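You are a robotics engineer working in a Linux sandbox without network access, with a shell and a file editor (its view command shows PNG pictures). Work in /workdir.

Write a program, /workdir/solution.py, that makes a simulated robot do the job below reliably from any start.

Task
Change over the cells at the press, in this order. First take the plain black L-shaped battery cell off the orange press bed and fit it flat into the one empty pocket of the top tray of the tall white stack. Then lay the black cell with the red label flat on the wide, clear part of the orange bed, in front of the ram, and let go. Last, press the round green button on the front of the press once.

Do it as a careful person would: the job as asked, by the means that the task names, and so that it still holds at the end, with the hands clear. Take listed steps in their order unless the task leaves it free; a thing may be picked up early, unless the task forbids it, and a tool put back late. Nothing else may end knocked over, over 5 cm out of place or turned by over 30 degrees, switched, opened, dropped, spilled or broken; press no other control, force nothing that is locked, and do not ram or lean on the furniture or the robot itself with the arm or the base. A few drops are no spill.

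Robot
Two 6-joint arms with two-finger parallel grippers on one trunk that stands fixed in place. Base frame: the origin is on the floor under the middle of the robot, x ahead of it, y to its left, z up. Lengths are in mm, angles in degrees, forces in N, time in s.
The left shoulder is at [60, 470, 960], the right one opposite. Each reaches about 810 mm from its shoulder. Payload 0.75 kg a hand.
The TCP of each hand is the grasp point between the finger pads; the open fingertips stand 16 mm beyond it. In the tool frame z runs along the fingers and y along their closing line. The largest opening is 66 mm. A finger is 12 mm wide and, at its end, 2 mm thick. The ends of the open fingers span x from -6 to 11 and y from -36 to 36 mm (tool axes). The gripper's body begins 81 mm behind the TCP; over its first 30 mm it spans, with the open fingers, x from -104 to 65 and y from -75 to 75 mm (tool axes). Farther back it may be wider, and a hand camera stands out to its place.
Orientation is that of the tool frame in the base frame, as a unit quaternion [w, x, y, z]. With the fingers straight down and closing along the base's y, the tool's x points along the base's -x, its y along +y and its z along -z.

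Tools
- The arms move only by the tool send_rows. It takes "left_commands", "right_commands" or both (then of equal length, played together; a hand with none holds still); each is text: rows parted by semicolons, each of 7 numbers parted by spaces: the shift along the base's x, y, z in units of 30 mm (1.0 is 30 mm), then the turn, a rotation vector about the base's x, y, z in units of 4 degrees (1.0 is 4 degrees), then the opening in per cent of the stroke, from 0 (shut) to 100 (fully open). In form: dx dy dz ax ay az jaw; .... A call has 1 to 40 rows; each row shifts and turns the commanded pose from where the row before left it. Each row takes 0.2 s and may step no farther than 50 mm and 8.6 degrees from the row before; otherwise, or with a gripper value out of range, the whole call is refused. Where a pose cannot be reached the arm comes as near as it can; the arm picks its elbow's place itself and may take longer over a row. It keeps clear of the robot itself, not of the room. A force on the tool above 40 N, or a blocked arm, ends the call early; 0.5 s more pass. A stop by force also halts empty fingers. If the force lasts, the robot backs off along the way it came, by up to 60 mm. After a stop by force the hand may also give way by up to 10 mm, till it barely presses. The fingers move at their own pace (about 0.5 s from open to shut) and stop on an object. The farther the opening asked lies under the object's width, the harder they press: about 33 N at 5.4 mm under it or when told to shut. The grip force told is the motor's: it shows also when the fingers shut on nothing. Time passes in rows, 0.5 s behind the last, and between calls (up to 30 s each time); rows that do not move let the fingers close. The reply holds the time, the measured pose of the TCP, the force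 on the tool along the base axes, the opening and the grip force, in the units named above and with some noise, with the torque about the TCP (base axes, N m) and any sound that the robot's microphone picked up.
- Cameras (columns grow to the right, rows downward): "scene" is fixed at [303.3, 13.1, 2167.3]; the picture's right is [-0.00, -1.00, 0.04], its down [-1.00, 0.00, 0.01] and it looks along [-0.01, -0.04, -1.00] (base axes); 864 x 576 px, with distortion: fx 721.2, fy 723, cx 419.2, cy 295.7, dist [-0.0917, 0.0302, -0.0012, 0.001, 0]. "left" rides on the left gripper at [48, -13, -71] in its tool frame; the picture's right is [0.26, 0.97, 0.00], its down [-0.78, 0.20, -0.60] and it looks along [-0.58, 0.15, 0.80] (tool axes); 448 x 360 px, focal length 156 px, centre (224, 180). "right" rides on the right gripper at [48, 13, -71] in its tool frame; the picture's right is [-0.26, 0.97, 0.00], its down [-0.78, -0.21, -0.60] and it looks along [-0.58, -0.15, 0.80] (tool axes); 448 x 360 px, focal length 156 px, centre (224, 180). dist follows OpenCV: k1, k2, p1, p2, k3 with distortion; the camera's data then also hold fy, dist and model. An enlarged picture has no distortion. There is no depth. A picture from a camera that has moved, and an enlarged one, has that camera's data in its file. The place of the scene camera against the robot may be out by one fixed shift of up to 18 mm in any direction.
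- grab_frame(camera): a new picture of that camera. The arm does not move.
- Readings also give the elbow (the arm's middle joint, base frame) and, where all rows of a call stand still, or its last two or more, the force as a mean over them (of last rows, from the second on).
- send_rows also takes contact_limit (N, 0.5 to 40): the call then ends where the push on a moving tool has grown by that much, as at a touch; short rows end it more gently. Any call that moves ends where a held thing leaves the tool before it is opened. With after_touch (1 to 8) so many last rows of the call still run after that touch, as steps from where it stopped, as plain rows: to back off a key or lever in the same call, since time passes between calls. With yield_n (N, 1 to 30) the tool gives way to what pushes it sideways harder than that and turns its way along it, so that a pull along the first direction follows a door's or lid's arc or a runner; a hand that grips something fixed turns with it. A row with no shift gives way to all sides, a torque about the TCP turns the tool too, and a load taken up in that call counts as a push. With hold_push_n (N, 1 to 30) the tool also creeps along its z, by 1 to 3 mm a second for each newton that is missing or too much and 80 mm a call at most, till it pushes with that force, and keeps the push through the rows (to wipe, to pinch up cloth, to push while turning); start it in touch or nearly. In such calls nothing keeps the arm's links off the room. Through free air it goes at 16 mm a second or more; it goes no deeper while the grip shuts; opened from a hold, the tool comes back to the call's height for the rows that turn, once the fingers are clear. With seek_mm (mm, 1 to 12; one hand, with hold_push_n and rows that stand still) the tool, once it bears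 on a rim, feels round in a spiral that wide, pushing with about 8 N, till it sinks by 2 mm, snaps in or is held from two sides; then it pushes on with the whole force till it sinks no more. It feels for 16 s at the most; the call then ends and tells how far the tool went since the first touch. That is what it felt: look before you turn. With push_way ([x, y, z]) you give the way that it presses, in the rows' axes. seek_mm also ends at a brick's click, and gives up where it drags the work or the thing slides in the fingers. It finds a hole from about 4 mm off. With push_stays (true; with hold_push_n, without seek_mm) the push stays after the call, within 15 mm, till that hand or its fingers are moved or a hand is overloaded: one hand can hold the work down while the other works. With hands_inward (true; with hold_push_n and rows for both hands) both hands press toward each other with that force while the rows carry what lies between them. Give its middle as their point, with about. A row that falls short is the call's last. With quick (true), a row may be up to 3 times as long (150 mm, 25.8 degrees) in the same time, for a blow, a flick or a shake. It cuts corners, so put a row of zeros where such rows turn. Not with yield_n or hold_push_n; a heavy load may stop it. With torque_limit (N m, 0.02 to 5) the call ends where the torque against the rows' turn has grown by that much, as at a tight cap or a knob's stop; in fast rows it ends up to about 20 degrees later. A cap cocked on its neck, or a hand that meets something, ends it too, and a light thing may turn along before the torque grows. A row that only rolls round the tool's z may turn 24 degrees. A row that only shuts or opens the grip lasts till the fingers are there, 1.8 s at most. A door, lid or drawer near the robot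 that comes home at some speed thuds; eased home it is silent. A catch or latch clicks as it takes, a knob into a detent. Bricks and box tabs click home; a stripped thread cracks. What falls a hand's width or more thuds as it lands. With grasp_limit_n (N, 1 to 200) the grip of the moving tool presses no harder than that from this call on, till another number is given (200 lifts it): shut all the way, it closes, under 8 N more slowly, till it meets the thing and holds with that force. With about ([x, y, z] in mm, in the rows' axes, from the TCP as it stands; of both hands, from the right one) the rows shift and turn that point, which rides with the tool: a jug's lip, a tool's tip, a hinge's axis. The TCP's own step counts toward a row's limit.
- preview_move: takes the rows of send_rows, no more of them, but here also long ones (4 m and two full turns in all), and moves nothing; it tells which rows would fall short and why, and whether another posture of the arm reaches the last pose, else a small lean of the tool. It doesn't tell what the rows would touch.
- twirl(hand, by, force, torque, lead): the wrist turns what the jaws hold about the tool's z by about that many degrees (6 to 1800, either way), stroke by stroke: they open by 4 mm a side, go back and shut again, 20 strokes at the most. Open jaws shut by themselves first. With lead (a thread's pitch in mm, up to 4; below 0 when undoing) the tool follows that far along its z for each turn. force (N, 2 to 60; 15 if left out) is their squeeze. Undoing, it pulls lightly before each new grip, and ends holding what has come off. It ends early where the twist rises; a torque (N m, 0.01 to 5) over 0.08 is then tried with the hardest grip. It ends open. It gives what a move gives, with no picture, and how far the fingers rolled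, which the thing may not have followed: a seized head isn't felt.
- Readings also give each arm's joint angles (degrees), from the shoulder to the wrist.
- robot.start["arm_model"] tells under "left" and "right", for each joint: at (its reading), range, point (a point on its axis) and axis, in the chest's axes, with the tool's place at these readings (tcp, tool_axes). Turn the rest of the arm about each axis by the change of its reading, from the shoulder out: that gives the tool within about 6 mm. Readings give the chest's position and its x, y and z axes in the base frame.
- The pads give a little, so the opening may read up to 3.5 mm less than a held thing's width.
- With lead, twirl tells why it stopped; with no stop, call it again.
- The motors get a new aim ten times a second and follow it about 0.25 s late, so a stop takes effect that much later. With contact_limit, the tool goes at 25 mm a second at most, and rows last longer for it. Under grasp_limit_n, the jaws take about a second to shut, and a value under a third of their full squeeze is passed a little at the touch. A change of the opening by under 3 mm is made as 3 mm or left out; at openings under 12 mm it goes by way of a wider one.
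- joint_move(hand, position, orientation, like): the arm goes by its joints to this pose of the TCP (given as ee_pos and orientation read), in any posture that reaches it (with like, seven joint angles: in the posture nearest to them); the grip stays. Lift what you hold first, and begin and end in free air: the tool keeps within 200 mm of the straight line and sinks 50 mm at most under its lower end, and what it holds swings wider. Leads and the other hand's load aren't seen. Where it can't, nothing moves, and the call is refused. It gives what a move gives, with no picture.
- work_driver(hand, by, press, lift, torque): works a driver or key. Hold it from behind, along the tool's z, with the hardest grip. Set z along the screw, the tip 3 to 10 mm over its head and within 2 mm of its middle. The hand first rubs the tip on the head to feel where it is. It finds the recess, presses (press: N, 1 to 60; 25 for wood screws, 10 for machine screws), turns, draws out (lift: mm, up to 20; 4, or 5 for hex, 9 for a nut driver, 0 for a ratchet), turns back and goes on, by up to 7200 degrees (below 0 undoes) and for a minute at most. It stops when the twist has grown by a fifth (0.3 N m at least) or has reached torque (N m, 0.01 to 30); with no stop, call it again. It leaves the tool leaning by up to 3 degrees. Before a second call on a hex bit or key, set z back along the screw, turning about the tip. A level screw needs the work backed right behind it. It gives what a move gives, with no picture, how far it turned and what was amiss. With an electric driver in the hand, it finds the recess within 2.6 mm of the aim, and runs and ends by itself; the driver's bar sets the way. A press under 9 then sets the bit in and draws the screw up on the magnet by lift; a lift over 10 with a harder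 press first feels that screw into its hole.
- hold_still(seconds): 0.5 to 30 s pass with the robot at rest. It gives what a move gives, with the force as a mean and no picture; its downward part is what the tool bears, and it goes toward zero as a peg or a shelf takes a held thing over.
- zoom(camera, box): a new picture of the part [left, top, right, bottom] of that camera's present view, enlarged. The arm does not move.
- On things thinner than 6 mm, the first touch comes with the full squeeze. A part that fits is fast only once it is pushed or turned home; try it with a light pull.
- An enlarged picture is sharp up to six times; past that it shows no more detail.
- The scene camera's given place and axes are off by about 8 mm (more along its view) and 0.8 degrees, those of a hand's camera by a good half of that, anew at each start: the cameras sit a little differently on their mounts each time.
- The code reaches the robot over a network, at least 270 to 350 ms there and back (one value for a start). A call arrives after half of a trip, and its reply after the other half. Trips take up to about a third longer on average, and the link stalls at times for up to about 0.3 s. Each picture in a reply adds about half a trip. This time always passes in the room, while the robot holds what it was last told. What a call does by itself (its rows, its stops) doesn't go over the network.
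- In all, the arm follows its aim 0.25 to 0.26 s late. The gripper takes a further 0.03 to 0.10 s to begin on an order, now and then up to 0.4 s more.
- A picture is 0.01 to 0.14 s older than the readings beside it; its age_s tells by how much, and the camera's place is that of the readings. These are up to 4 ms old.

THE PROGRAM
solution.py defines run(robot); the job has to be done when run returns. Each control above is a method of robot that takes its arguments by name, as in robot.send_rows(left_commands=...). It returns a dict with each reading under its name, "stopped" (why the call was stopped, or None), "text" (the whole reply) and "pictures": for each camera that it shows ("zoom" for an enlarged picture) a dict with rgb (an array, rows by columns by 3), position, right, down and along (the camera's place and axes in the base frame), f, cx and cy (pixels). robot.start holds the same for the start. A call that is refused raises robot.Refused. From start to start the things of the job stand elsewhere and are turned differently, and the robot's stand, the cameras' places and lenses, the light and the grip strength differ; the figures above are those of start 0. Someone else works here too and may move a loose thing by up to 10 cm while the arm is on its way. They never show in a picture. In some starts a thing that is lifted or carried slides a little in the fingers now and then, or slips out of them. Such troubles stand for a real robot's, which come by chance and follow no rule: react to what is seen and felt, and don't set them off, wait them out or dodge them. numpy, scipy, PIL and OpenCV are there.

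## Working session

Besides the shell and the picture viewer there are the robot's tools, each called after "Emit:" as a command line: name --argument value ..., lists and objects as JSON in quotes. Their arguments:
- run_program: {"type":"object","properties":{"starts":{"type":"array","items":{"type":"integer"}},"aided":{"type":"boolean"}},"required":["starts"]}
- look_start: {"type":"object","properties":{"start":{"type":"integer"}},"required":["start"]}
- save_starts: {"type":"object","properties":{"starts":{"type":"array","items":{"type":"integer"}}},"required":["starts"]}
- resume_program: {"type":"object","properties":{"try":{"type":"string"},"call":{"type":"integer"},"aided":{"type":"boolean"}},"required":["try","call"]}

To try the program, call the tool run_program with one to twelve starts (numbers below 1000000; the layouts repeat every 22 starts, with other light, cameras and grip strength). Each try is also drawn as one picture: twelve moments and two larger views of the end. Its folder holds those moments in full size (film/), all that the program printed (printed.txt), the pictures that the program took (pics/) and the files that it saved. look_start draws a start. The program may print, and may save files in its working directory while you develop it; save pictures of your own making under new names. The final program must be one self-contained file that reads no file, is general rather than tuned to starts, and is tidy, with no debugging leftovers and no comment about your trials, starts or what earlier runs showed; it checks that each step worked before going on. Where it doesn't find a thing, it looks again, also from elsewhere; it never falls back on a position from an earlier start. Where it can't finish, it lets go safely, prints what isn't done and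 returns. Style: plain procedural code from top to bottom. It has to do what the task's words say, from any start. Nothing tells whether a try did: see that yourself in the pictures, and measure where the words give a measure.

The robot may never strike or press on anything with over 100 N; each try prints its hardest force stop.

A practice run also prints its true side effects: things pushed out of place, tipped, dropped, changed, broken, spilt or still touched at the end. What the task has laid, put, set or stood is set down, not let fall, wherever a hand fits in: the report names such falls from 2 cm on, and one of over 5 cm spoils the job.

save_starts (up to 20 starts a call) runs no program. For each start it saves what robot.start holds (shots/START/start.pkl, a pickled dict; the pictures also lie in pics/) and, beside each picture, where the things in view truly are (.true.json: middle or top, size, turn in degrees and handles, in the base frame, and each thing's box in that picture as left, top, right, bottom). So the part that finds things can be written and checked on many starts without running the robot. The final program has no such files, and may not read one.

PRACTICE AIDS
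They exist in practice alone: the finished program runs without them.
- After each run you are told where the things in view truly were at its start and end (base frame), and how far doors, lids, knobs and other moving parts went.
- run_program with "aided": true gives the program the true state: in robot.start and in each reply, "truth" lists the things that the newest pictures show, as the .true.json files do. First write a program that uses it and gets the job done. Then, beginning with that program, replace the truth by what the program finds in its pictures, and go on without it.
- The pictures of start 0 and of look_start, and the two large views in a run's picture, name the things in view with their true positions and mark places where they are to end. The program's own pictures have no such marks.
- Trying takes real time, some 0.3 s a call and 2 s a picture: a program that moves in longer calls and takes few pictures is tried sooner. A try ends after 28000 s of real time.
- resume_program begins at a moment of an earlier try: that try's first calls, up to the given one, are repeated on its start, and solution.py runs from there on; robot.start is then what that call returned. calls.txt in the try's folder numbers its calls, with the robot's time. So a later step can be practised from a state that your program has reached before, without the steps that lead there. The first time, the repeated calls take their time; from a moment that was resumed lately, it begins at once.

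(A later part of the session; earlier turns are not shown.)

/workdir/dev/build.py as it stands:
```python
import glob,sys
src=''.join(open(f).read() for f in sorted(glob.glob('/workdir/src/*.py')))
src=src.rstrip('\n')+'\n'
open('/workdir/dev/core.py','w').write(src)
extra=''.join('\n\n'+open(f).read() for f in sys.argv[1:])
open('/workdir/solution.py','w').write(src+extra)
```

```bash
cd /workdir; for s in 90 68; do grep -E "SLID|GAP|lack|pick|put|STOP|SOUND|lT" runs/063_start$s/trace.txt | cut -c1-150 | head -90; echo; done
```

```text
 12 lack_of_room 0
 17 move@53 lT [420.6 33.9 875. 0.2 -22.2 -0.3] miss [ 0.3 0.7 2. 0.1 -0.2 0.3] w 47.1 e64 F [ 5. -12. 14.]
 19 move@56 lT [420.2 32.5 874. 0.2 -21.8 0. ] miss [ 0.3 0.9 4. -0.1 -0.3 0.3] w 47.0 e64 F [-0. -4. 13.]
 23 pick True
 28 move@71 lT [436.2 23.5 876.9 -1.1 -22.3 0.7] miss [ 0.3 -0.7 0. 0.1 -0.1 -0.3] w 34.9 e58 F [ 3. -5. 6.]
 32 put True
GAP 14.418826190421985
 34 SLIDE -12.418826190421985 [ 1.6 25.9 -1.5 -1.1 -0.4 -0.4]
 38 move@86 lT [436.3 22.4 873.7 -1.2 -21.9 -0.1] miss [ 0.7 -0.2 7.6 -0.2 -0.5 -0.1] w 0.0 e57 F [ 3. -8. 12.]
 39 move@88 lT [435.9 4. 873.5 -1.2 -21.9 -0.1] miss [ 3.4 1.2 8. -0.3 -0.6 0.5] w 0.0 e49 F [-13. 26. 2.]
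 42 SLID [ 5.1 9.4 -1.7 -0.3 -0.1 -0. ] [ 3.7 -16.5 -0.1 0.8 0.3 0.4]
GAP -1.9878607946069309
 47 lack_of_room 20
 47 SLIDE 20 [ 4.5 8.1 -2.4 0.2 -0.4 -1.2]
 51 move@123 lT [439.3 5.6 873.9 -0.1 -21.9 -0.2] miss [ 0.3 -0.1 6.5 -0.1 -0.1 0.3] w 0.0 e48 F [-6. 10. 4.]
 52 move@125 lT [439.3 31.6 874. -0.1 -21.9 -0.2] miss [ 0. -2.5 6.7 -0.3 -0.4 0.3] w 0.0 e59 F [ 14. -25. 0.]
 55 SLID [ 4.8 31.1 -1.7 -0.5 -0.4 -0.3] [ 0.4 23. 0.2 -0.7 -0.1 0.8]
 56 lack_of_room 0
 61 move@139 lT [439.5 26.6 875.3 -0.4 -21.8 -0.2] miss [-0.2 -0.1 2.2 0.3 -0.1 -0.1] w 47.3 e58 F [ 4. -6. 11.]
 63 move@142 lT [439.3 27. 873.4 -0.5 -21.8 -0.1] miss [-0. -0. 4.1 0.1 -0.5 0. ] w 47.1 e59 F [ 6. -14. 14.]
 67 pick True
 72 move@157 lT [423.2 23.4 876.9 -3.1 -22.4 1. ] miss [ 0.1 0.1 1. 0. 0.2 -0.1] w 34.8 e63 F [ 3. -5. 6.]
 76 put True
GAP 16.375683968328133
 78 SLIDE -14.375683968328133 [-10.7 27.8 -1.6 -2.9 -0.6 -0.5]
 82 move@178 lT [424.2 23.6 872.2 177. -6.3 0.3] miss [ 0.5 0.2 7.5 -0.4 -0.2 -0.3] w 0.0 e47 F [ 6. -9. 12.]
 83 move@180 lT [423.1 3.3 872.2 177. -6.3 0.3] miss [ 1.6 2.6 7.4 -0.6 -0.5 -0.1] w 0.0 e38 F [-18. 29. -0.]
 86 SLID [-9.6 9.5 -2.3 -0.8 2.4 -1. ] [ 2. -18.3 -0.5 2.1 3. -0.4]
GAP -2.0175762025344426
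 93 lack_of_room 20
 93 SLIDE 20 [-10. 9. -1.8 -0.8 0. -1.5]
 97 move@227 lT [424.4 6.8 873.8 -1.1 -22.1 0.1] miss [ 0.5 -0.1 7.1 -0.3 -0.5 0.2] w 0.0 e54 F [ 7. -12. 12.]
 98 move@230 lT [424.9 32.8 874. -1.1 -22.1 0.1] miss [-0.8 -2.5 6.9 -0.6 -0.6 0. ] w 0.0 e64 F [ 11. -24. 3.]
101 SLID [-10.5 32.9 -1.6 -0.2 -0.7 -0.5] [-0.9 23.9 -0.4 0.6 -0.7 0.9]
102 lack_of_room 0
107 move@244 lT [424.1 29.7 874.9 -0.4 -22.2 -0.1] miss [ 0.5 -0.1 2. -0.1 -0.1 0.1] w 47.5 e62 F [ 4. -9. 10.]
109 move@246 lT [424. 29.9 873.2 -0.4 -22.2 0. ] miss [ 0.5 -0.3 4.1 -0.1 -0.3 0.3] w 47.0 e62 F [ 5. -12. 15.]
113 pick True
118 move@261 lT [440.5 23.5 877. 2.7 -22.2 -1.2] miss [0.2 0.7 0.7 0. 0.1 0.1] w 34.8 e54 F [ 4. -6. 6.]
122 put True
GAP 15.435763204825609
124 SLIDE -13.435763204825609 [ 4.8 26.9 -1.7 3.2 -0.5 -0.5]
128 move@276 lT [440.3 23.6 873.6 3.2 -22. -1.7] miss [ 0.7 -0.7 7.6 -0.4 -0.7 -0.1] w 0.0 e54 F [ 3. -9. 13.]
129 move@278 lT [441.4 4.2 873.4 3.2 -22. -1.7] miss [ 3.3 1.7 8. -0.4 -0.9 0.3] w 0.0 e44 F [-15. 27. 4.]
132 SLID [ 9.7 11.2 -1.8 2.9 -0.4 -0.6] [ 4. -15.9 -0. -0.3 0.1 -0.1]
GAP -0.21967345203484
137 lack_of_room 20
137 SLIDE 20 [ 9.2 10. -1.6 3.1 0.3 -2.5]
141 move@314 lT [443.3 4. 875.1 3.3 -27. -2.8] miss [ 0.9 -0.1 7.1 -0. -1.1 -0.1] w 0.0 e51 F [ 8. -18. 14.]
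142 move@316 lT [441.8 30. 875.7 3.3 -27. -2.8] miss [-0.7 -2.6 6.6 -0.6 -0.7 -0.1] w 0.0 e62 F [ 11. -24. 3.]
145 SLID [ 7.6 33.8 -1.7 1.8 -0.4 -0.4] [-0.4 23.8 -1.2 -1.3 -0.6 2.2]
146 lack_of_room 0
151 move@330 lT [442.6 28.9 875.2 2.3 -21.6 -1.3] miss [-0. 0.2 1.9 -0.1 -0.1 -0.1] w 47.3 e57 F [ 6. -15. 13.]
153 move@332 lT [442.6 29.2 873.3 2.4 -21.4 -1.3] miss [ 0.6 -1.7 3.9 -0.4 -0.2 0.1] w 48.4 e56 F [ 0. -3. 8.]
157 pick True
162 move@352 lT [425.5 260.9 861.5 -90.3 0.2 22. ] miss [ 0.1 -0.6 1.6 0.1 -0.4 -0.3] w 34.9 e109 F [ 4. -1. 10.]
166 put True

 12 lack_of_room 0
 17 move@53 lT [444.1 53.6 872.9 -1.7 -21.3 1.2] miss [-0. 0.1 3. -0.1 -0.4 -0.4] w 48.1 e62 F [ 4. -9. 11.]
 19 move@56 lT [444.4 54. 871.1 -2. -21.1 1.1] miss [-0.1 -0.4 5.6 -0.5 -0.4 -0.3] w 48.5 e62 F [-2. -2. 10.]
 23 pick True
 28 move@71 lT [429.5 29.4 878.4 -1.6 -21.3 1.8] miss [ 1.8 -1.6 0.1 -0.1 -0.5 -0.1] w 34.8 e57 F [ 17. -26. -0.]
 32 put True
GAP 12.26629665565897
 34 SLIDE -10.26629665565897 [ 3.2 23.8 -2.6 -1. -0.6 -0.5]
 38 move@85 lT [431.6 26.2 872.7 -1. -22.2 -0.1] miss [ 1.4 -1.7 8.6 -0.7 -0.9 -0.2] w 0.0 e56 F [ 10. -17. 15.]
 39 move@87 lT [431.3 10. 872.5 -1. -22.2 -0.1] miss [ 3.3 1.1 8.9 -0.4 -0.6 0. ] w 0.0 e49 F [-14. 26. 1.]
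 42 SLID [ 2. 5.4 6.1 -0.4 5.6 1.4] [ -0.7 -18.3 8.9 0.6 6.2 2.1]
GAP -6.062229496161933
 47 lack_of_room 20
 47 SLIDE 20 [ 5.7 8.2 -2.7 0.4 -0. -2.5]
 50 SLID [ 2.2 5.5 5.1 -0.8 4.7 0.9] [-3.5 -2.4 7.9 -1.2 4.7 3.4]
 51 lack_of_room 20
 51 SLIDE 20 [ 2.1 5.3 5.2 -0.9 4.7 1. ]
 55 move@128 lT [431.1 8.3 882.6 -0.5 -15.5 1.5] miss [-0.1 0.6 -1.4 0.1 0.3 -0. ] w 0.0 e38 F [-5. 5. 3.]
 56 move@130 lT [431.4 34.2 882. -0.5 -15.5 1.5] miss [-0.3 -0.4 -0.9 0.3 0.5 0.3] w 0.0 e51 F [ 18. -28. 2.]
 59 SLID [ 6. 22.1 -2.9 -1.4 -0.9 -0.2] [ 4.2 17. -7.4 -0.4 -5.6 -1.3]
 60 lack_of_room 0
 65 move@144 lT [434.6 24.4 874.1 -1.3 -22.4 0.5] miss [ 0.4 0.6 3.3 -0.1 -0.6 0.4] w 47.4 e55 F [ 9. -16. 14.]
 67 move@146 lT [434.2 25.5 872.2 -1.5 -22.3 0.8] miss [ 0.5 0.3 5.1 -0.2 -0.5 0.3] w 48.2 e55 F [-16. 24. 2.]
 71 pick True
 78 move@164 lT [418.4 29.3 877.8 -2.2 -21.8 0.8] miss [ 0.4 0.2 0.4 -0.1 -0. 0.1] w 34.9 e57 F [ 3. -6. 6.]
 82 put True
GAP 11.56298936212757
 84 SLIDE -9.56298936212757 [-11. 23. -2.5 -2. -1. -0.4]
 88 move@185 lT [417.8 24.6 870.7 177.5 -6.2 -0.1] miss [ 0.5 0.7 8.6 -0.4 -0.9 -0.3] w 0.0 e45 F [ 13. -18. 17.]
 89 move@187 lT [417.1 9. 870.6 177.5 -6.2 -0.1] miss [ 1.2 2.9 8.9 -0.5 -0.9 0.1] w 0.0 e37 F [-18. 29. 1.]
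 92 SLID [-9.9 9. -3.7 -0.1 2.4 -0.6] [ 1.5 -14.1 -1.1 1.9 3.4 -0.1]
GAP -2.4787544468617995
 99 lack_of_room 20
 99 SLIDE 20 [-10.5 8.2 -1.9 0.4 0.8 -2. ]
103 move@234 lT [418.4 11.9 873. 0. -22.3 -0.2] miss [ 0.1 1.4 8.2 -0.3 -1.2 0.1] w 0.0 e54 F [ 7. -14. 17.]
104 move@236 lT [418.4 37.9 873.1 0. -22.3 -0.2] miss [-0.5 -3.1 7.9 -1. -1. -0.3] w 0.0 e64 F [ 12. -23. 4.]
107 SLID [-11. 31.8 -2.6 0.4 -1.1 -0.3] [-0.4 23.6 -1.6 0. -1.9 1.7]
108 lack_of_room 0
113 move@250 lT [417.8 35.2 873.9 -0.2 -22.6 -0. ] miss [-0.1 -0.5 3.5 0.1 0. 0. ] w 47.7 e61 F [ 2. -6. 10.]
115 move@253 lT [417.7 34.9 872.4 -0.1 -22.4 -0.1] miss [ 0.2 -0.3 5.3 0.1 -0.3 -0.1] w 47.5 e61 F [ 1. -7. 11.]
119 pick True
124 move@267 lT [434. 29.4 878.1 2.7 -21.8 -1. ] miss [0.3 0.5 0.2 0.3 0.1 0.1] w 34.8 e52 F [ 4. -7. 6.]
128 put True
GAP 14.645207298941166
130 SLIDE -12.645207298941166 [ 4.7 26.1 -2.9 3.1 -0.8 -0.3]
134 move@282 lT [434. 29. 872.6 3. -22.4 -1.5] miss [ 0.5 -1.1 8.6 -0.6 -0.8 0.1] w 0.0 e53 F [ 2. -8. 13.]
135 move@284 lT [434.9 10.4 872.5 3. -22.4 -1.5] miss [ 2.6 1. 8.9 -0.4 -1.1 0.4] w 0.0 e44 F [-15. 28. 3.]
138 SLID [10.6 12.4 -6. 0.5 -3.5 0.9] [ 5. -14. -3.2 -2.6 -2.7 1.4]
GAP -2.1625353186807637
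145 lack_of_room 20
145 SLIDE 20 [ 8.9 8.5 -2.7 1.3 -0.1 -1.5]
149 move@325 lT [438.8 11.8 873. 1. -27. -1. ] miss [ 1.9 0.5 7.7 -0.5 -0.9 -0.1] w 0.0 e53 F [ 5. -14. 15.]
150 move@327 lT [438.3 37.8 873.3 1. -27. -1. ] miss [ 0.5 -2.9 7.8 -1.4 -0.6 0.2] w 0.0 e64 F [ 12. -22. 2.]
153 SLID [ 9.1 33.1 -2.7 0.3 -0.5 -0.3] [ 0.8 24.6 -0.7 -1. -0.4 1.2]
154 lack_of_room 0
159 move@341 lT [437.4 34.1 874.1 0.3 -21.6 -0.6] miss [-1.3 -0.9 3.2 0.1 -0.2 -0.2] w 47.0 e57 F [ 7. -16. 14.]
161 move@343 lT [437.4 35.5 872.3 0.4 -21.4 -0.3] miss [-1.2 -1. 5.4 -0.2 -0.4 -0.1] w 46.8 e57 F [ 6. -14. 16.]
165 pick True
170 move@363 lT [421.2 265.8 863.7 -88.2 -0.6 23.9] miss [ 0.1 -0.1 1.3 0.2 0.1 0. ] w 34.8 e110 F [ 3. -2. 6.]
174 put True
```

```bash
cd /workdir; python3 dev/build.py; cp solution.py dev/final_064.py; rm -rf src_064; cp -r src src_064; wc -l solution.py; awk 'length>110' solution.py | wc -l; grep -nE "print|open\(|pickle|truth|_say" solution.py; python3 -m pyflakes solution.py 2>&1 | head; python3 -c "import ast;ast.parse(open('/workdir/solution.py').read())"
```

```text
1056 solution.py
0
1056:    print(f"Not done: {missing}." if missing else "Done.")
python3.13: No module named pyflakes
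```

Emit:
run_program --starts '[96,97,98,99,100,101,102,103,104,105,106,107]'

```text
start 96: the program ran to its end; ended at 116 s after 42 calls; force stops 0; side effects: cell work was dropped, not set down; picture: runs/064_start96/film.png
truly, at the start (base frame, mm): battery cell middle [435.0, 43.0, 877.0], turned 144.0 degrees; top tray middle right pocket top [429.0, 251.0, 860.0], turned -89.0 degrees; red-flagged battery cell middle [390.0, -290.0, 762.0], turned -90.0 degrees; orange press bed top [425.0, 48.0, 875.0], turned -90.0 degrees; green press button middle [368.0, -60.0, 836.0], slid to -0.0 (shut 0.0, open 3.0); cell tabs middle [388.0, 31.0, 878.0], turned to 18.0 degrees (shut 0.0, open 20.0); cell tabs middle [368.0, 219.0, 863.0], turned to 12.7 degrees (shut 0.0, open 20.0); battery cell middle [330.0, 249.0, 862.0], turned -89.0 degrees; press ram middle [529.0, 0.0, 931.0], slid to 0.0 (shut 0.0, open 10.0); cell tray middle [426.0, 313.0, 861.0], turned -89.0 degrees; battery cell middle [528.0, 253.0, 862.0], turned -89.0 degrees; cell tabs middle [364.0, 343.0, 863.0], turned to 17.4 degrees (shut 0.0, open 20.0); cell tray middle [426.0, 313.0, 852.0], turned -89.0 degrees; cell tray middle [426.0, 313.0, 842.0], turned -89.0 degrees; cell tray middle [426.0, 313.0, 833.0], turned -89.0 degrees; battery cell middle [327.0, 372.0, 862.0], turned -89.0 degrees
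truly, at the end (base frame, mm): battery cell middle [400.0, 168.0, 784.0], turned 179.0 degrees; top tray middle right pocket top [428.0, 251.0, 860.0], turned -89.0 degrees; red-flagged battery cell middle [390.0, -290.0, 762.0], turned -90.0 degrees; orange press bed top [425.0, 48.0, 875.0], turned -90.0 degrees; green press button middle [368.0, -60.0, 836.0], slid to -0.0 (shut 0.0, open 3.0); battery cell middle [327.0, 373.0, 862.0], turned -89.0 degrees; battery cell middle [426.0, 375.0, 862.0], turned -88.0 degrees; cell tabs middle [364.0, 343.0, 863.0], turned to 16.9 degrees (shut 0.0, open 20.0); cell tabs middle [463.0, 345.0, 863.0], turned to 16.9 degrees (shut 0.0, open 20.0); cell tray middle [426.0, 313.0, 861.0], turned -89.0 degrees; cell tray middle [426.0, 313.0, 852.0], turned -89.0 degrees; battery cell middle [525.0, 377.0, 862.0], turned -89.0 degrees; cell tray middle [426.0, 313.0, 842.0], turned -89.0 degrees; cell tray middle [426.0, 313.0, 833.0], turned -89.0 degrees; cell tray middle [426.0, 313.0, 823.0], turned -89.0 degrees; digital caliper middle [393.0, -390.0, 763.0], turned -167.0 degrees
truly, parts that move: green press button slides from 0 (shut) to 3 (open) mm: -0 at the start, -0 to -0 on the way, -0 at the end; cell tabs turns from 0 (shut) to 20 (open) degrees: 18 at the start, 18 to 18 on the way, 18 at the end; cell tabs turns from 0 (shut) to 20 (open) degrees: 12.7 at the start, 12.3 to 12.7 on the way, 12.3 at the end; press ram slides from 0 (shut) to 10 (open) mm: 0 at the start, 0 to 0 on the way, 0 at the end; cell tabs turns from 0 (shut) to 20 (open) degrees: 17.4 at the start, 17.2 to 17.4 on the way, 17.2 at the end; press power switch turns from -22 (shut) to 22 (open) degrees: 22 at the start, 22 to 22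 on the way, 22 at the end; cell tabs turns from 0 (shut) to 20 (open) degrees: 17.4 at the start, 16.9 to 17.4 on the way, 16.9 at the end; caliper thumb wheel turns from 0 (shut) to 360 (open) degrees: 38.2 at the start, 38.2 to 38.2 on the way, 38.2 at the end
Not done: all three steps, as the plain cell could not be brought into its pocket.

start 97: the program ran to its end; ended at 284 s after 126 calls; force stops 0; side effects: none; picture: runs/064_start97/film.png
truly, at the start (base frame, mm): battery cell middle [447.0, 58.0, 877.0], turned -135.0 degrees; top tray middle right pocket top [429.0, 251.0, 860.0], turned -89.0 degrees; red-flagged battery cell middle [390.0, -290.0, 762.0], turned -90.0 degrees; orange press bed top [425.0, 48.0, 875.0], turned -90.0 degrees; green press button middle [368.0, -60.0, 836.0], slid to -0.0 (shut 0.0, open 3.0); battery cell middle [330.0, 249.0, 862.0], turned -89.0 degrees; cell tabs middle [368.0, 219.0, 863.0], turned to 12.7 degrees (shut 0.0, open 20.0); cell tabs middle [451.0, 10.0, 878.0], turned to 18.0 degrees (shut 0.0, open 20.0); press ram middle [529.0, 0.0, 931.0], slid to 0.0 (shut 0.0, open 10.0); cell tabs middle [364.0, 343.0, 863.0], turned to 17.4 degrees (shut 0.0, open 20.0); battery cell middle [327.0, 373.0, 862.0], turned -88.0 degrees; cell tray middle [426.0, 313.0, 861.0], turned -89.0 degrees; cell tray middle [426.0, 313.0, 852.0], turned -89.0 degrees; press power switch middle [348.0, -70.0, 789.0], turned to 22.0 degrees (shut -22.0, open 22.0); cell tray middle [426.0, 313.0, 842.0], turned -89.0 degrees; cell tray middle [426.0, 313.0, 833.0], turned -89.0 degrees
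truly, at the end (base frame, mm): battery cell middle [429.0, 250.0, 862.0], turned -89.0 degrees; top tray middle right pocket top [431.0, 249.0, 860.0], turned -89.0 degrees; red-flagged battery cell middle [424.0, 48.0, 877.0], turned -90.0 degrees; orange press bed top [425.0, 48.0, 875.0], turned -90.0 degrees; green press button middle [368.0, -60.0, 836.0], slid to -0.0 (shut 0.0, open 3.0); battery cell middle [328.0, 371.0, 862.0], turned -89.0 degrees; battery cell middle [427.0, 374.0, 862.0], turned -88.0 degrees; cell tabs middle [365.0, 341.0, 863.0], turned to 17.2 degrees (shut 0.0, open 20.0); cell tabs middle [465.0, 344.0, 863.0], turned to 17.2 degrees (shut 0.0, open 20.0); cell tray middle [428.0, 311.0, 861.0], turned -89.0 degrees; battery cell middle [526.0, 376.0, 862.0], turned -89.0 degrees; cell tray middle [428.0, 312.0, 852.0], turned -88.0 degrees; cell tray middle [427.0, 313.0, 842.0], turned -88.0 degrees; cell tray middle [427.0, 312.0, 833.0], turned -89.0 degrees; digital caliper middle [393.0, -389.0, 763.0], turned -167.0 degrees; cell tray middle [427.0, 313.0, 823.0], turned -88.0 degrees
truly, parts that move: green press button slides from 0 (shut) to 3 (open) mm: -0 at the start, -0 to 3 on the way, -0 at the end; cell tabs turns from 0 (shut) to 20 (open) degrees: 12.7 at the start, 12.6 to 12.7 on the way, 12.6 at the end; cell tabs turns from 0 (shut) to 20 (open) degrees: 18 at the start, 18 to 18 on the way, 18 at the end; press ram slides from 0 (shut) to 10 (open) mm: 0 at the start, 0 to 0 on the way, 0 at the end; cell tabs turns from 0 (shut) to 20 (open) degrees: 17.4 at the start, 17.4 to 17.4 on the way, 17.4 at the end; press power switch turns from -22 (shut) to 22 (open) degrees: 22 at the start, 22 to 22 on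 the way, 22 at the end; cell tabs turns from 0 (shut) to 20 (open) degrees: 17.4 at the start, 17.2 to 17.4 on the way, 17.2 at the end; caliper power key slides from 0 (shut) to 1 (open) mm: -0 at the start, -0 to -0 on the way, -0 at the end
Done.

start 98: the program ran to its end; ended at 222 s after 88 calls; force stops 0; side effects: none; picture: runs/064_start98/film.png
truly, at the start (base frame, mm): battery cell middle [417.0, 66.0, 877.0], turned -16.0 degrees; top tray middle right pocket top [429.0, 251.0, 860.0], turned -89.0 degrees; red-flagged battery cell middle [390.0, -290.0, 762.0], turned -90.0 degrees; orange press bed top [425.0, 48.0, 875.0], turned -90.0 degrees; green press button middle [368.0, -60.0, 836.0], slid to -0.0 (shut 0.0, open 3.0); cell tabs middle [368.0, 219.0, 863.0], turned to 12.7 degrees (shut 0.0, open 20.0); battery cell middle [330.0, 249.0, 862.0], turned -89.0 degrees; cell tabs middle [457.0, 93.0, 878.0], turned to 18.0 degrees (shut 0.0, open 20.0); cell tray middle [426.0, 313.0, 861.0], turned -89.0 degrees; cell tabs middle [364.0, 343.0, 863.0], turned to 17.4 degrees (shut 0.0, open 20.0); cell tray middle [426.0, 313.0, 852.0], turned -89.0 degrees; press ram middle [529.0, 0.0, 931.0], slid to 0.0 (shut 0.0, open 10.0); cell tray middle [426.0, 313.0, 842.0], turned -89.0 degrees; battery cell middle [528.0, 253.0, 862.0], turned -89.0 degrees; battery cell middle [327.0, 372.0, 862.0], turned -89.0 degrees; cell tray middle [426.0, 313.0, 833.0], turned -89.0 degrees
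truly, at the end (base frame, mm): battery cell middle [431.0, 250.0, 862.0], turned -89.0 degrees; top tray middle right pocket top [432.0, 250.0, 860.0], turned -88.0 degrees; red-flagged battery cell middle [426.0, 43.0, 877.0], turned -90.0 degrees; orange press bed top [425.0, 48.0, 875.0], turned -90.0 degrees; green press button middle [368.0, -60.0, 836.0], slid to -0.0 (shut 0.0, open 3.0); battery cell middle [329.0, 371.0, 862.0], turned -88.0 degrees; battery cell middle [428.0, 374.0, 862.0], turned -88.0 degrees; cell tabs middle [367.0, 341.0, 863.0], turned to 17.4 degrees (shut 0.0, open 20.0); cell tabs middle [466.0, 345.0, 863.0], turned to 17.3 degrees (shut 0.0, open 20.0); cell tray middle [429.0, 312.0, 861.0], turned -88.0 degrees; cell tray middle [428.0, 312.0, 852.0], turned -88.0 degrees; battery cell middle [527.0, 376.0, 862.0], turned -88.0 degrees; cell tray middle [427.0, 312.0, 842.0], turned -89.0 degrees; cell tray middle [426.0, 312.0, 833.0], turned -89.0 degrees; cell tray middle [426.0, 313.0, 823.0], turned -89.0 degrees; cell tray middle [426.0, 313.0, 814.0], turned -88.0 degrees
truly, parts that move: green press button slides from 0 (shut) to 3 (open) mm: -0 at the start, -0 to 3 on the way, -0 at the end; cell tabs turns from 0 (shut) to 20 (open) degrees: 12.7 at the start, 12.7 to 12.7 on the way, 12.7 at the end; cell tabs turns from 0 (shut) to 20 (open) degrees: 18 at the start, 18 to 18 on the way, 18 at the end; cell tabs turns from 0 (shut) to 20 (open) degrees: 17.4 at the start, 17.4 to 17.4 on the way, 17.4 at the end; press ram slides from 0 (shut) to 10 (open) mm: 0 at the start, 0 to 0 on the way, 0 at the end; cell tabs turns from 0 (shut) to 20 (open) degrees: 17.4 at the start, 17.4 to 17.4 on the way, 17.4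 at the end; press power switch turns from -22 (shut) to 22 (open) degrees: 22 at the start, 22 to 22 on the way, 22 at the end; cell tabs turns from 0 (shut) to 20 (open) degrees: 16.5 at the start, 16.5 to 16.5 on the way, 16.5 at the end
Done.

start 99: the program ran to its end; ended at 214 s after 85 calls; force stops 0; side effects: none; picture: runs/064_start99/film.png
truly, at the start (base frame, mm): battery cell middle [415.0, 53.0, 877.0], turned -115.0 degrees; top tray middle right pocket top [429.0, 251.0, 860.0], turned -89.0 degrees; red-flagged battery cell middle [390.0, -290.0, 762.0], turned -90.0 degrees; orange press bed top [425.0, 48.0, 875.0], turned -90.0 degrees; green press button middle [368.0, -60.0, 836.0], slid to -0.0 (shut 0.0, open 3.0); battery cell middle [330.0, 249.0, 862.0], turned -89.0 degrees; cell tabs middle [368.0, 219.0, 863.0], turned to 12.7 degrees (shut 0.0, open 20.0); cell tabs middle [436.0, 9.0, 878.0], turned to 18.0 degrees (shut 0.0, open 20.0); press power switch middle [348.0, -70.0, 789.0], turned to 22.0 degrees (shut -22.0, open 22.0); press ram middle [529.0, 0.0, 931.0], slid to 0.0 (shut 0.0, open 10.0); cell tabs middle [364.0, 343.0, 863.0], turned to 17.4 degrees (shut 0.0, open 20.0); battery cell middle [327.0, 372.0, 862.0], turned -89.0 degrees; cell tray middle [426.0, 313.0, 861.0], turned -89.0 degrees; cell tray middle [426.0, 313.0, 852.0], turned -89.0 degrees; cell tray middle [426.0, 313.0, 842.0], turned -89.0 degrees; cell tabs middle [427.0, -321.0, 762.0], turned to -0.0 degrees (shut 0.0, open 20.0)
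truly, at the end (base frame, mm): battery cell middle [430.0, 250.0, 862.0], turned -88.0 degrees; top tray middle right pocket top [431.0, 251.0, 860.0], turned -88.0 degrees; red-flagged battery cell middle [427.0, 49.0, 877.0], turned -90.0 degrees; orange press bed top [425.0, 48.0, 875.0], turned -90.0 degrees; green press button middle [368.0, -60.0, 836.0], slid to -0.0 (shut 0.0, open 3.0); battery cell middle [328.0, 372.0, 862.0], turned -89.0 degrees; battery cell middle [427.0, 375.0, 862.0], turned -88.0 degrees; cell tabs middle [366.0, 342.0, 863.0], turned to 17.4 degrees (shut 0.0, open 20.0); cell tabs middle [465.0, 345.0, 863.0], turned to 17.3 degrees (shut 0.0, open 20.0); cell tray middle [428.0, 313.0, 861.0], turned -88.0 degrees; battery cell middle [526.0, 377.0, 862.0], turned -88.0 degrees; cell tray middle [428.0, 312.0, 852.0], turned -88.0 degrees; cell tray middle [426.0, 313.0, 842.0], turned -89.0 degrees; digital caliper middle [393.0, -390.0, 763.0], turned -167.0 degrees; cell tray middle [426.0, 313.0, 833.0], turned -89.0 degrees; caliper power key middle [460.0, -401.0, 775.0], slid to -0.0 (shut 0.0, open 1.0)
truly, parts that move: green press button slides from 0 (shut) to 3 (open) mm: -0 at the start, -0 to 3 on the way, -0 at the end; cell tabs turns from 0 (shut) to 20 (open) degrees: 12.7 at the start, 12.7 to 12.7 on the way, 12.7 at the end; cell tabs turns from 0 (shut) to 20 (open) degrees: 18 at the start, 18 to 18 on the way, 18 at the end; press power switch turns from -22 (shut) to 22 (open) degrees: 22 at the start, 22 to 22 on the way, 22 at the end; press ram slides from 0 (shut) to 10 (open) mm: 0 at the start, 0 to 0 on the way, 0 at the end; cell tabs turns from 0 (shut) to 20 (open) degrees: 17.4 at the start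, 17.4 to 17.4 on the way, 17.4 at the end; cell tabs turns from 0 (shut) to 20 (open) degrees: -0 at the start, -0 to -0 on the way, -0 at the end; cell tabs turns from 0 (shut) to 20 (open) degrees: 17.4 at the start, 17.4 to 17.4 on the way, 17.4 at the end
Done.

start 100: the program ran to its end; ended at 243 s after 102 calls; force stops 0; side effects: none; picture: runs/064_start100/film.png
truly, at the start (base frame, mm): battery cell middle [424.0, 54.0, 877.0], turned 12.0 degrees; top tray middle right pocket top [429.0, 251.0, 860.0], turned -89.0 degrees; red-flagged battery cell middle [390.0, -290.0, 762.0], turned -90.0 degrees; orange press bed top [425.0, 48.0, 875.0], turned -90.0 degrees; green press button middle [368.0, -60.0, 836.0], slid to -0.0 (shut 0.0, open 3.0); battery cell middle [330.0, 249.0, 862.0], turned -89.0 degrees; cell tabs middle [368.0, 219.0, 863.0], turned to 12.7 degrees (shut 0.0, open 20.0); cell tabs middle [447.0, 96.0, 878.0], turned to 18.0 degrees (shut 0.0, open 20.0); press power switch middle [348.0, -70.0, 789.0], turned to 22.0 degrees (shut -22.0, open 22.0); press ram middle [529.0, 0.0, 931.0], slid to 0.0 (shut 0.0, open 10.0); battery cell middle [327.0, 373.0, 862.0], turned -88.0 degrees; cell tray middle [426.0, 313.0, 861.0], turned -89.0 degrees; cell tray middle [426.0, 313.0, 852.0], turned -89.0 degrees; cell tray middle [426.0, 313.0, 842.0], turned -89.0 degrees; cell tray middle [426.0, 313.0, 833.0], turned -89.0 degrees; battery cell middle [527.0, 253.0, 862.0], turned -89.0 degrees
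truly, at the end (base frame, mm): battery cell middle [429.0, 250.0, 862.0], turned -89.0 degrees; top tray middle right pocket top [430.0, 250.0, 860.0], turned -89.0 degrees; red-flagged battery cell middle [426.0, 47.0, 877.0], turned -90.0 degrees; orange press bed top [425.0, 48.0, 875.0], turned -90.0 degrees; green press button middle [368.0, -60.0, 836.0], slid to -0.0 (shut 0.0, open 3.0); battery cell middle [327.0, 372.0, 862.0], turned -88.0 degrees; cell tabs middle [365.0, 342.0, 863.0], turned to 17.3 degrees (shut 0.0, open 20.0); battery cell middle [426.0, 374.0, 862.0], turned -88.0 degrees; cell tabs middle [464.0, 345.0, 863.0], turned to 17.3 degrees (shut 0.0, open 20.0); cell tray middle [427.0, 312.0, 861.0], turned -89.0 degrees; cell tray middle [427.0, 312.0, 852.0], turned -89.0 degrees; battery cell middle [525.0, 376.0, 862.0], turned -89.0 degrees; cell tray middle [426.0, 312.0, 842.0], turned -89.0 degrees; cell tray middle [426.0, 312.0, 833.0], turned -89.0 degrees; cell tray middle [426.0, 313.0, 823.0], turned -89.0 degrees; digital caliper middle [393.0, -389.0, 763.0], turned -167.0 degrees
truly, parts that move: green press button slides from 0 (shut) to 3 (open) mm: -0 at the start, -0 to 3 on the way, -0 at the end; cell tabs turns from 0 (shut) to 20 (open) degrees: 12.7 at the start, 12.7 to 12.7 on the way, 12.7 at the end; cell tabs turns from 0 (shut) to 20 (open) degrees: 18 at the start, 18 to 18 on the way, 18 at the end; press power switch turns from -22 (shut) to 22 (open) degrees: 22 at the start, 22 to 22 on the way, 22 at the end; press ram slides from 0 (shut) to 10 (open) mm: 0 at the start, 0 to 0 on the way, 0 at the end; cell tabs turns from 0 (shut) to 20 (open) degrees: 17.4 at the start, 17.3 to 17.4 on the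 way, 17.3 at the end; cell tabs turns from 0 (shut) to 20 (open) degrees: 17.4 at the start, 17.3 to 17.4 on the way, 17.3 at the end; cell tabs turns from 0 (shut) to 20 (open) degrees: 17.4 at the start, 17.4 to 17.4 on the way, 17.4 at the end
Done.

start 101: the program ran to its end; ended at 212 s after 80 calls; force stops 0; side effects: none; picture: runs/064_start101/film.png
truly, at the start (base frame, mm): battery cell middle [405.0, 38.0, 877.0], turned 24.0 degrees; top tray middle right pocket top [429.0, 251.0, 860.0], turned -89.0 degrees; red-flagged battery cell middle [390.0, -290.0, 762.0], turned -90.0 degrees; orange press bed top [425.0, 48.0, 875.0], turned -90.0 degrees; green press button middle [368.0, -60.0, 836.0], slid to -0.0 (shut 0.0, open 3.0); cell tabs middle [368.0, 219.0, 863.0], turned to 12.7 degrees (shut 0.0, open 20.0); cell tabs middle [418.0, 84.0, 878.0], turned to 18.0 degrees (shut 0.0, open 20.0); battery cell middle [330.0, 249.0, 862.0], turned -89.0 degrees; cell tabs middle [364.0, 343.0, 863.0], turned to 17.4 degrees (shut 0.0, open 20.0); cell tray middle [426.0, 313.0, 861.0], turned -89.0 degrees; press ram middle [529.0, 0.0, 931.0], slid to 0.0 (shut 0.0, open 10.0); cell tray middle [426.0, 313.0, 852.0], turned -89.0 degrees; cell tray middle [426.0, 313.0, 842.0], turned -89.0 degrees; battery cell middle [327.0, 372.0, 862.0], turned -89.0 degrees; battery cell middle [528.0, 253.0, 862.0], turned -89.0 degrees; cell tray middle [426.0, 313.0, 833.0], turned -89.0 degrees
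truly, at the end (base frame, mm): battery cell middle [427.0, 252.0, 862.0], turned -89.0 degrees; top tray middle right pocket top [429.0, 251.0, 860.0], turned -89.0 degrees; red-flagged battery cell middle [425.0, 47.0, 877.0], turned -90.0 degrees; orange press bed top [425.0, 48.0, 875.0], turned -90.0 degrees; green press button middle [368.0, -60.0, 836.0], slid to -0.0 (shut 0.0, open 3.0); battery cell middle [326.0, 373.0, 862.0], turned -89.0 degrees; cell tabs middle [364.0, 343.0, 863.0], turned to 17.4 degrees (shut 0.0, open 20.0); battery cell middle [425.0, 376.0, 862.0], turned -88.0 degrees; cell tabs middle [463.0, 346.0, 863.0], turned to 17.4 degrees (shut 0.0, open 20.0); cell tray middle [426.0, 313.0, 861.0], turned -89.0 degrees; digital caliper middle [393.0, -390.0, 763.0], turned -167.0 degrees; cell tray middle [427.0, 312.0, 852.0], turned -88.0 degrees; battery cell middle [524.0, 378.0, 862.0], turned -89.0 degrees; cell tray middle [426.0, 313.0, 842.0], turned -88.0 degrees; cell tray middle [426.0, 313.0, 833.0], turned -89.0 degrees; caliper thumb wheel middle [439.0, -384.0, 766.0], turned to 38.2 degrees (shut 0.0, open 360.0)
truly, parts that move: green press button slides from 0 (shut) to 3 (open) mm: -0 at the start, -0 to 3 on the way, -0 at the end; cell tabs turns from 0 (shut) to 20 (open) degrees: 12.7 at the start, 12.7 to 12.7 on the way, 12.7 at the end; cell tabs turns from 0 (shut) to 20 (open) degrees: 18 at the start, 18 to 18 on the way, 18 at the end; cell tabs turns from 0 (shut) to 20 (open) degrees: 17.4 at the start, 17.4 to 17.4 on the way, 17.4 at the end; press ram slides from 0 (shut) to 10 (open) mm: 0 at the start, 0 to 0 on the way, 0 at the end; press power switch turns from -22 (shut) to 22 (open) degrees: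 22 at the start, 22 to 22 on the way, 22 at the end; cell tabs turns from 0 (shut) to 20 (open) degrees: 17.4 at the start, 17.4 to 17.4 on the way, 17.4 at the end; cell tabs turns from 0 (shut) to 20 (open) degrees: 17.4 at the start, 17.4 to 17.4 on the way, 17.4 at the end
Done.

start 102: the program ran to its end; ended at 215 s after 85 calls; force stops 0; side effects: none; picture: runs/064_start102/film.png
truly, at the start (base frame, mm): battery cell middle [432.0, 38.0, 877.0], turned -110.0 degrees; top tray middle right pocket top [429.0, 251.0, 860.0], turned -89.0 degrees; red-flagged battery cell middle [390.0, -290.0, 762.0], turned -90.0 degrees; orange press bed top [425.0, 48.0, 875.0], turned -90.0 degrees; green press button middle [368.0, -60.0, 836.0], slid to -0.0 (shut 0.0, open 3.0); cell tabs middle [368.0, 219.0, 863.0], turned to 12.7 degrees (shut 0.0, open 20.0); battery cell middle [330.0, 249.0, 862.0], turned -89.0 degrees; cell tabs middle [456.0, -4.0, 878.0], turned to 18.0 degrees (shut 0.0, open 20.0); press ram middle [529.0, 0.0, 931.0], slid to 0.0 (shut 0.0, open 10.0); cell tabs middle [364.0, 343.0, 863.0], turned to 17.4 degrees (shut 0.0, open 20.0); cell tray middle [426.0, 313.0, 861.0], turned -89.0 degrees; battery cell middle [327.0, 372.0, 862.0], turned -89.0 degrees; cell tray middle [426.0, 313.0, 852.0], turned -89.0 degrees; cell tray middle [426.0, 313.0, 842.0], turned -89.0 degrees; battery cell middle [528.0, 253.0, 862.0], turned -89.0 degrees; cell tray middle [426.0, 313.0, 833.0], turned -89.0 degrees
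truly, at the end (base frame, mm): battery cell middle [429.0, 251.0, 862.0], turned -88.0 degrees; top tray middle right pocket top [431.0, 251.0, 860.0], turned -88.0 degrees; red-flagged battery cell middle [424.0, 48.0, 877.0], turned -90.0 degrees; orange press bed top [425.0, 48.0, 875.0], turned -90.0 degrees; green press button middle [368.0, -60.0, 836.0], slid to -0.0 (shut 0.0, open 3.0); battery cell middle [327.0, 373.0, 862.0], turned -88.0 degrees; battery cell middle [427.0, 375.0, 862.0], turned -89.0 degrees; cell tabs middle [365.0, 343.0, 863.0], turned to 17.4 degrees (shut 0.0, open 20.0); cell tabs middle [465.0, 345.0, 863.0], turned to 17.4 degrees (shut 0.0, open 20.0); cell tray middle [428.0, 313.0, 861.0], turned -88.0 degrees; battery cell middle [526.0, 377.0, 862.0], turned -89.0 degrees; cell tray middle [428.0, 313.0, 852.0], turned -88.0 degrees; cell tray middle [427.0, 313.0, 842.0], turned -88.0 degrees; cell tray middle [426.0, 313.0, 833.0], turned -89.0 degrees; digital caliper middle [393.0, -390.0, 763.0], turned -167.0 degrees; cell tray middle [426.0, 313.0, 823.0], turned -89.0 degrees
truly, parts that move: green press button slides from 0 (shut) to 3 (open) mm: -0 at the start, -0 to 3 on the way, -0 at the end; cell tabs turns from 0 (shut) to 20 (open) degrees: 12.7 at the start, 12.7 to 12.7 on the way, 12.7 at the end; cell tabs turns from 0 (shut) to 20 (open) degrees: 18 at the start, 18 to 18 on the way, 18 at the end; press ram slides from 0 (shut) to 10 (open) mm: 0 at the start, 0 to 0 on the way, 0 at the end; cell tabs turns from 0 (shut) to 20 (open) degrees: 17.4 at the start, 17.4 to 17.4 on the way, 17.4 at the end; cell tabs turns from 0 (shut) to 20 (open) degrees: 17.4 at the start, 17.4 to 17.4 on the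 way, 17.4 at the end; cell tabs turns from 0 (shut) to 20 (open) degrees: 16.5 at the start, 16.5 to 16.5 on the way, 16.5 at the end; press power switch turns from -22 (shut) to 22 (open) degrees: 22 at the start, 22 to 22 on the way, 22 at the end
Done.

start 103: the program ran to its end; ended at 230 s after 95 calls; force stops 0; side effects: none; picture: runs/064_start103/film.png
truly, at the start (base frame, mm): battery cell middle [427.0, 64.0, 877.0], turned -113.0 degrees; top tray middle right pocket top [429.0, 251.0, 860.0], turned -89.0 degrees; red-flagged battery cell middle [390.0, -290.0, 762.0], turned -90.0 degrees; orange press bed top [425.0, 48.0, 875.0], turned -90.0 degrees; green press button middle [368.0, -60.0, 836.0], slid to -0.0 (shut 0.0, open 3.0); cell tabs middle [449.0, 21.0, 878.0], turned to 18.0 degrees (shut 0.0, open 20.0); press ram middle [529.0, 0.0, 931.0], slid to 0.0 (shut 0.0, open 10.0); press power switch middle [348.0, -70.0, 789.0], turned to 22.0 degrees (shut -22.0, open 22.0); cell tabs middle [368.0, 219.0, 863.0], turned to 12.7 degrees (shut 0.0, open 20.0); battery cell middle [330.0, 249.0, 862.0], turned -89.0 degrees; cell tabs middle [364.0, 343.0, 863.0], turned to 17.4 degrees (shut 0.0, open 20.0); cell tray middle [426.0, 313.0, 861.0], turned -89.0 degrees; cell tabs middle [427.0, -321.0, 762.0], turned to -0.0 degrees (shut 0.0, open 20.0); battery cell middle [327.0, 373.0, 862.0], turned -88.0 degrees; cell tray middle [426.0, 313.0, 852.0], turned -89.0 degrees; cell tray middle [426.0, 313.0, 842.0], turned -89.0 degrees
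truly, at the end (base frame, mm): battery cell middle [429.0, 250.0, 862.0], turned -89.0 degrees; top tray middle right pocket top [431.0, 251.0, 860.0], turned -89.0 degrees; red-flagged battery cell middle [424.0, 45.0, 877.0], turned -90.0 degrees; orange press bed top [425.0, 48.0, 875.0], turned -90.0 degrees; green press button middle [368.0, -60.0, 836.0], slid to -0.0 (shut 0.0, open 3.0); battery cell middle [327.0, 373.0, 862.0], turned -89.0 degrees; battery cell middle [427.0, 375.0, 862.0], turned -89.0 degrees; cell tabs middle [365.0, 343.0, 863.0], turned to 17.4 degrees (shut 0.0, open 20.0); cell tabs middle [465.0, 345.0, 863.0], turned to 17.4 degrees (shut 0.0, open 20.0); cell tray middle [428.0, 313.0, 861.0], turned -89.0 degrees; cell tray middle [428.0, 313.0, 852.0], turned -88.0 degrees; battery cell middle [527.0, 377.0, 862.0], turned -89.0 degrees; cell tray middle [427.0, 313.0, 842.0], turned -88.0 degrees; cell tray middle [426.0, 313.0, 833.0], turned -89.0 degrees; cell tray middle [426.0, 313.0, 823.0], turned -89.0 degrees; cell tray middle [426.0, 313.0, 814.0], turned -89.0 degrees
truly, parts that move: green press button slides from 0 (shut) to 3 (open) mm: -0 at the start, -0 to 3 on the way, -0 at the end; cell tabs turns from 0 (shut) to 20 (open) degrees: 18 at the start, 18 to 18 on the way, 18 at the end; press ram slides from 0 (shut) to 10 (open) mm: 0 at the start, 0 to 0 on the way, 0 at the end; press power switch turns from -22 (shut) to 22 (open) degrees: 22 at the start, 22 to 22 on the way, 22 at the end; cell tabs turns from 0 (shut) to 20 (open) degrees: 12.7 at the start, 12.7 to 12.7 on the way, 12.7 at the end; cell tabs turns from 0 (shut) to 20 (open) degrees: 17.4 at the start, 17.4 to 17.4 on the way,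 17.4 at the end; cell tabs turns from 0 (shut) to 20 (open) degrees: -0 at the start, -0 to -0 on the way, -0 at the end; cell tabs turns from 0 (shut) to 20 (open) degrees: 17.4 at the start, 17.4 to 17.4 on the way, 17.4 at the end
Done.

start 104: the program ran to its end; ended at 227 s after 93 calls; force stops 0; side effects: none; picture: runs/064_start104/film.png
truly, at the start (base frame, mm): battery cell middle [421.0, 62.0, 877.0], turned -7.0 degrees; top tray middle right pocket top [429.0, 251.0, 860.0], turned -89.0 degrees; red-flagged battery cell middle [390.0, -290.0, 762.0], turned -90.0 degrees; orange press bed top [425.0, 48.0, 875.0], turned -90.0 degrees; green press button middle [368.0, -60.0, 836.0], slid to -0.0 (shut 0.0, open 3.0); cell tabs middle [368.0, 219.0, 863.0], turned to 12.7 degrees (shut 0.0, open 20.0); cell tabs middle [456.0, 95.0, 878.0], turned to 18.0 degrees (shut 0.0, open 20.0); battery cell middle [330.0, 249.0, 862.0], turned -89.0 degrees; press ram middle [529.0, 0.0, 931.0], slid to 0.0 (shut 0.0, open 10.0); cell tray middle [426.0, 313.0, 861.0], turned -89.0 degrees; cell tabs middle [364.0, 343.0, 863.0], turned to 17.4 degrees (shut 0.0, open 20.0); cell tray middle [426.0, 313.0, 852.0], turned -89.0 degrees; battery cell middle [528.0, 253.0, 862.0], turned -89.0 degrees; cell tray middle [426.0, 313.0, 842.0], turned -89.0 degrees; battery cell middle [327.0, 372.0, 862.0], turned -89.0 degrees; cell tray middle [426.0, 313.0, 833.0], turned -89.0 degrees
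truly, at the end (base frame, mm): battery cell middle [427.0, 252.0, 862.0], turned -89.0 degrees; top tray middle right pocket top [429.0, 251.0, 860.0], turned -89.0 degrees; red-flagged battery cell middle [424.0, 49.0, 877.0], turned -90.0 degrees; orange press bed top [425.0, 48.0, 875.0], turned -90.0 degrees; green press button middle [368.0, -60.0, 836.0], slid to -0.0 (shut 0.0, open 3.0); battery cell middle [326.0, 373.0, 862.0], turned -89.0 degrees; battery cell middle [425.0, 375.0, 862.0], turned -89.0 degrees; cell tabs middle [364.0, 343.0, 863.0], turned to 17.4 degrees (shut 0.0, open 20.0); cell tabs middle [463.0, 345.0, 863.0], turned to 17.4 degrees (shut 0.0, open 20.0); cell tray middle [426.0, 313.0, 861.0], turned -89.0 degrees; battery cell middle [524.0, 377.0, 862.0], turned -89.0 degrees; cell tray middle [427.0, 313.0, 852.0], turned -88.0 degrees; cell tray middle [426.0, 313.0, 842.0], turned -89.0 degrees; cell tray middle [426.0, 313.0, 833.0], turned -89.0 degrees; digital caliper middle [393.0, -390.0, 763.0], turned -167.0 degrees; cell tray middle [426.0, 313.0, 823.0], turned -89.0 degrees
truly, parts that move: green press button slides from 0 (shut) to 3 (open) mm: -0 at the start, -0 to -0 on the way, -0 at the end; cell tabs turns from 0 (shut) to 20 (open) degrees: 12.7 at the start, 12.7 to 12.7 on the way, 12.7 at the end; cell tabs turns from 0 (shut) to 20 (open) degrees: 18 at the start, 18 to 18 on the way, 18 at the end; press ram slides from 0 (shut) to 10 (open) mm: 0 at the start, 0 to 0 on the way, 0 at the end; cell tabs turns from 0 (shut) to 20 (open) degrees: 17.4 at the start, 17.4 to 17.4 on the way, 17.4 at the end; cell tabs turns from 0 (shut) to 20 (open) degrees: 17.4 at the start, 17.4 to 17.4 on the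 way, 17.4 at the end; press power switch turns from -22 (shut) to 22 (open) degrees: 22 at the start, 22 to 22 on the way, 22 at the end; cell tabs turns from 0 (shut) to 20 (open) degrees: 16.5 at the start, 16.5 to 16.5 on the way, 16.5 at the end
Done.

start 105: the program ran to its end; ended at 223 s after 89 calls; force stops 0; side effects: none; picture: runs/064_start105/film.png
truly, at the start (base frame, mm): battery cell middle [440.0, 56.0, 877.0], turned -153.0 degrees; top tray middle right pocket top [429.0, 251.0, 860.0], turned -89.0 degrees; red-flagged battery cell middle [390.0, -290.0, 762.0], turned -90.0 degrees; orange press bed top [425.0, 48.0, 875.0], turned -90.0 degrees; green press button middle [368.0, -60.0, 836.0], slid to -0.0 (shut 0.0, open 3.0); cell tabs middle [368.0, 219.0, 863.0], turned to 12.7 degrees (shut 0.0, open 20.0); battery cell middle [330.0, 249.0, 862.0], turned -89.0 degrees; cell tabs middle [429.0, 9.0, 878.0], turned to 18.0 degrees (shut 0.0, open 20.0); press ram middle [529.0, 0.0, 931.0], slid to 0.0 (shut 0.0, open 10.0); press power switch middle [348.0, -70.0, 789.0], turned to 22.0 degrees (shut -22.0, open 22.0); cell tray middle [426.0, 313.0, 861.0], turned -89.0 degrees; cell tabs middle [364.0, 343.0, 863.0], turned to 17.4 degrees (shut 0.0, open 20.0); battery cell middle [527.0, 253.0, 862.0], turned -89.0 degrees; cell tray middle [426.0, 313.0, 852.0], turned -89.0 degrees; cell tray middle [426.0, 313.0, 842.0], turned -89.0 degrees; cell tray middle [426.0, 313.0, 833.0], turned -89.0 degrees
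truly, at the end (base frame, mm): battery cell middle [429.0, 250.0, 862.0], turned -88.0 degrees; top tray middle right pocket top [431.0, 251.0, 860.0], turned -88.0 degrees; red-flagged battery cell middle [425.0, 45.0, 877.0], turned -90.0 degrees; orange press bed top [425.0, 48.0, 875.0], turned -90.0 degrees; green press button middle [368.0, -60.0, 836.0], slid to -0.0 (shut 0.0, open 3.0); battery cell middle [328.0, 372.0, 862.0], turned -89.0 degrees; cell tabs middle [365.0, 342.0, 863.0], turned to 17.4 degrees (shut 0.0, open 20.0); battery cell middle [428.0, 375.0, 862.0], turned -88.0 degrees; cell tabs middle [466.0, 346.0, 863.0], turned to 17.3 degrees (shut 0.0, open 20.0); cell tray middle [428.0, 313.0, 861.0], turned -88.0 degrees; cell tray middle [428.0, 313.0, 852.0], turned -88.0 degrees; battery cell middle [526.0, 378.0, 862.0], turned -88.0 degrees; cell tray middle [427.0, 313.0, 842.0], turned -88.0 degrees; digital caliper middle [393.0, -389.0, 763.0], turned -167.0 degrees; cell tray middle [426.0, 313.0, 833.0], turned -89.0 degrees; cell tray middle [426.0, 313.0, 823.0], turned -89.0 degrees
truly, parts that move: green press button slides from 0 (shut) to 3 (open) mm: -0 at the start, -0 to 2.7 on the way, -0 at the end; cell tabs turns from 0 (shut) to 20 (open) degrees: 12.7 at the start, 12.7 to 12.7 on the way, 12.7 at the end; cell tabs turns from 0 (shut) to 20 (open) degrees: 18 at the start, 18 to 18 on the way, 18 at the end; press ram slides from 0 (shut) to 10 (open) mm: 0 at the start, 0 to 0 on the way, 0 at the end; press power switch turns from -22 (shut) to 22 (open) degrees: 22 at the start, 22 to 22 on the way, 22 at the end; cell tabs turns from 0 (shut) to 20 (open) degrees: 17.4 at the start, 17.4 to 17.4 on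 the way, 17.4 at the end; cell tabs turns from 0 (shut) to 20 (open) degrees: 17.4 at the start, 17.4 to 17.4 on the way, 17.4 at the end; cell tabs turns from 0 (shut) to 20 (open) degrees: 17.4 at the start, 17.4 to 17.4 on the way, 17.4 at the end
Done.

start 106: the program ran to its end; ended at 282 s after 117 calls; force stops 1, the hardest at 40 N; side effects: none; picture: runs/064_start106/film.png
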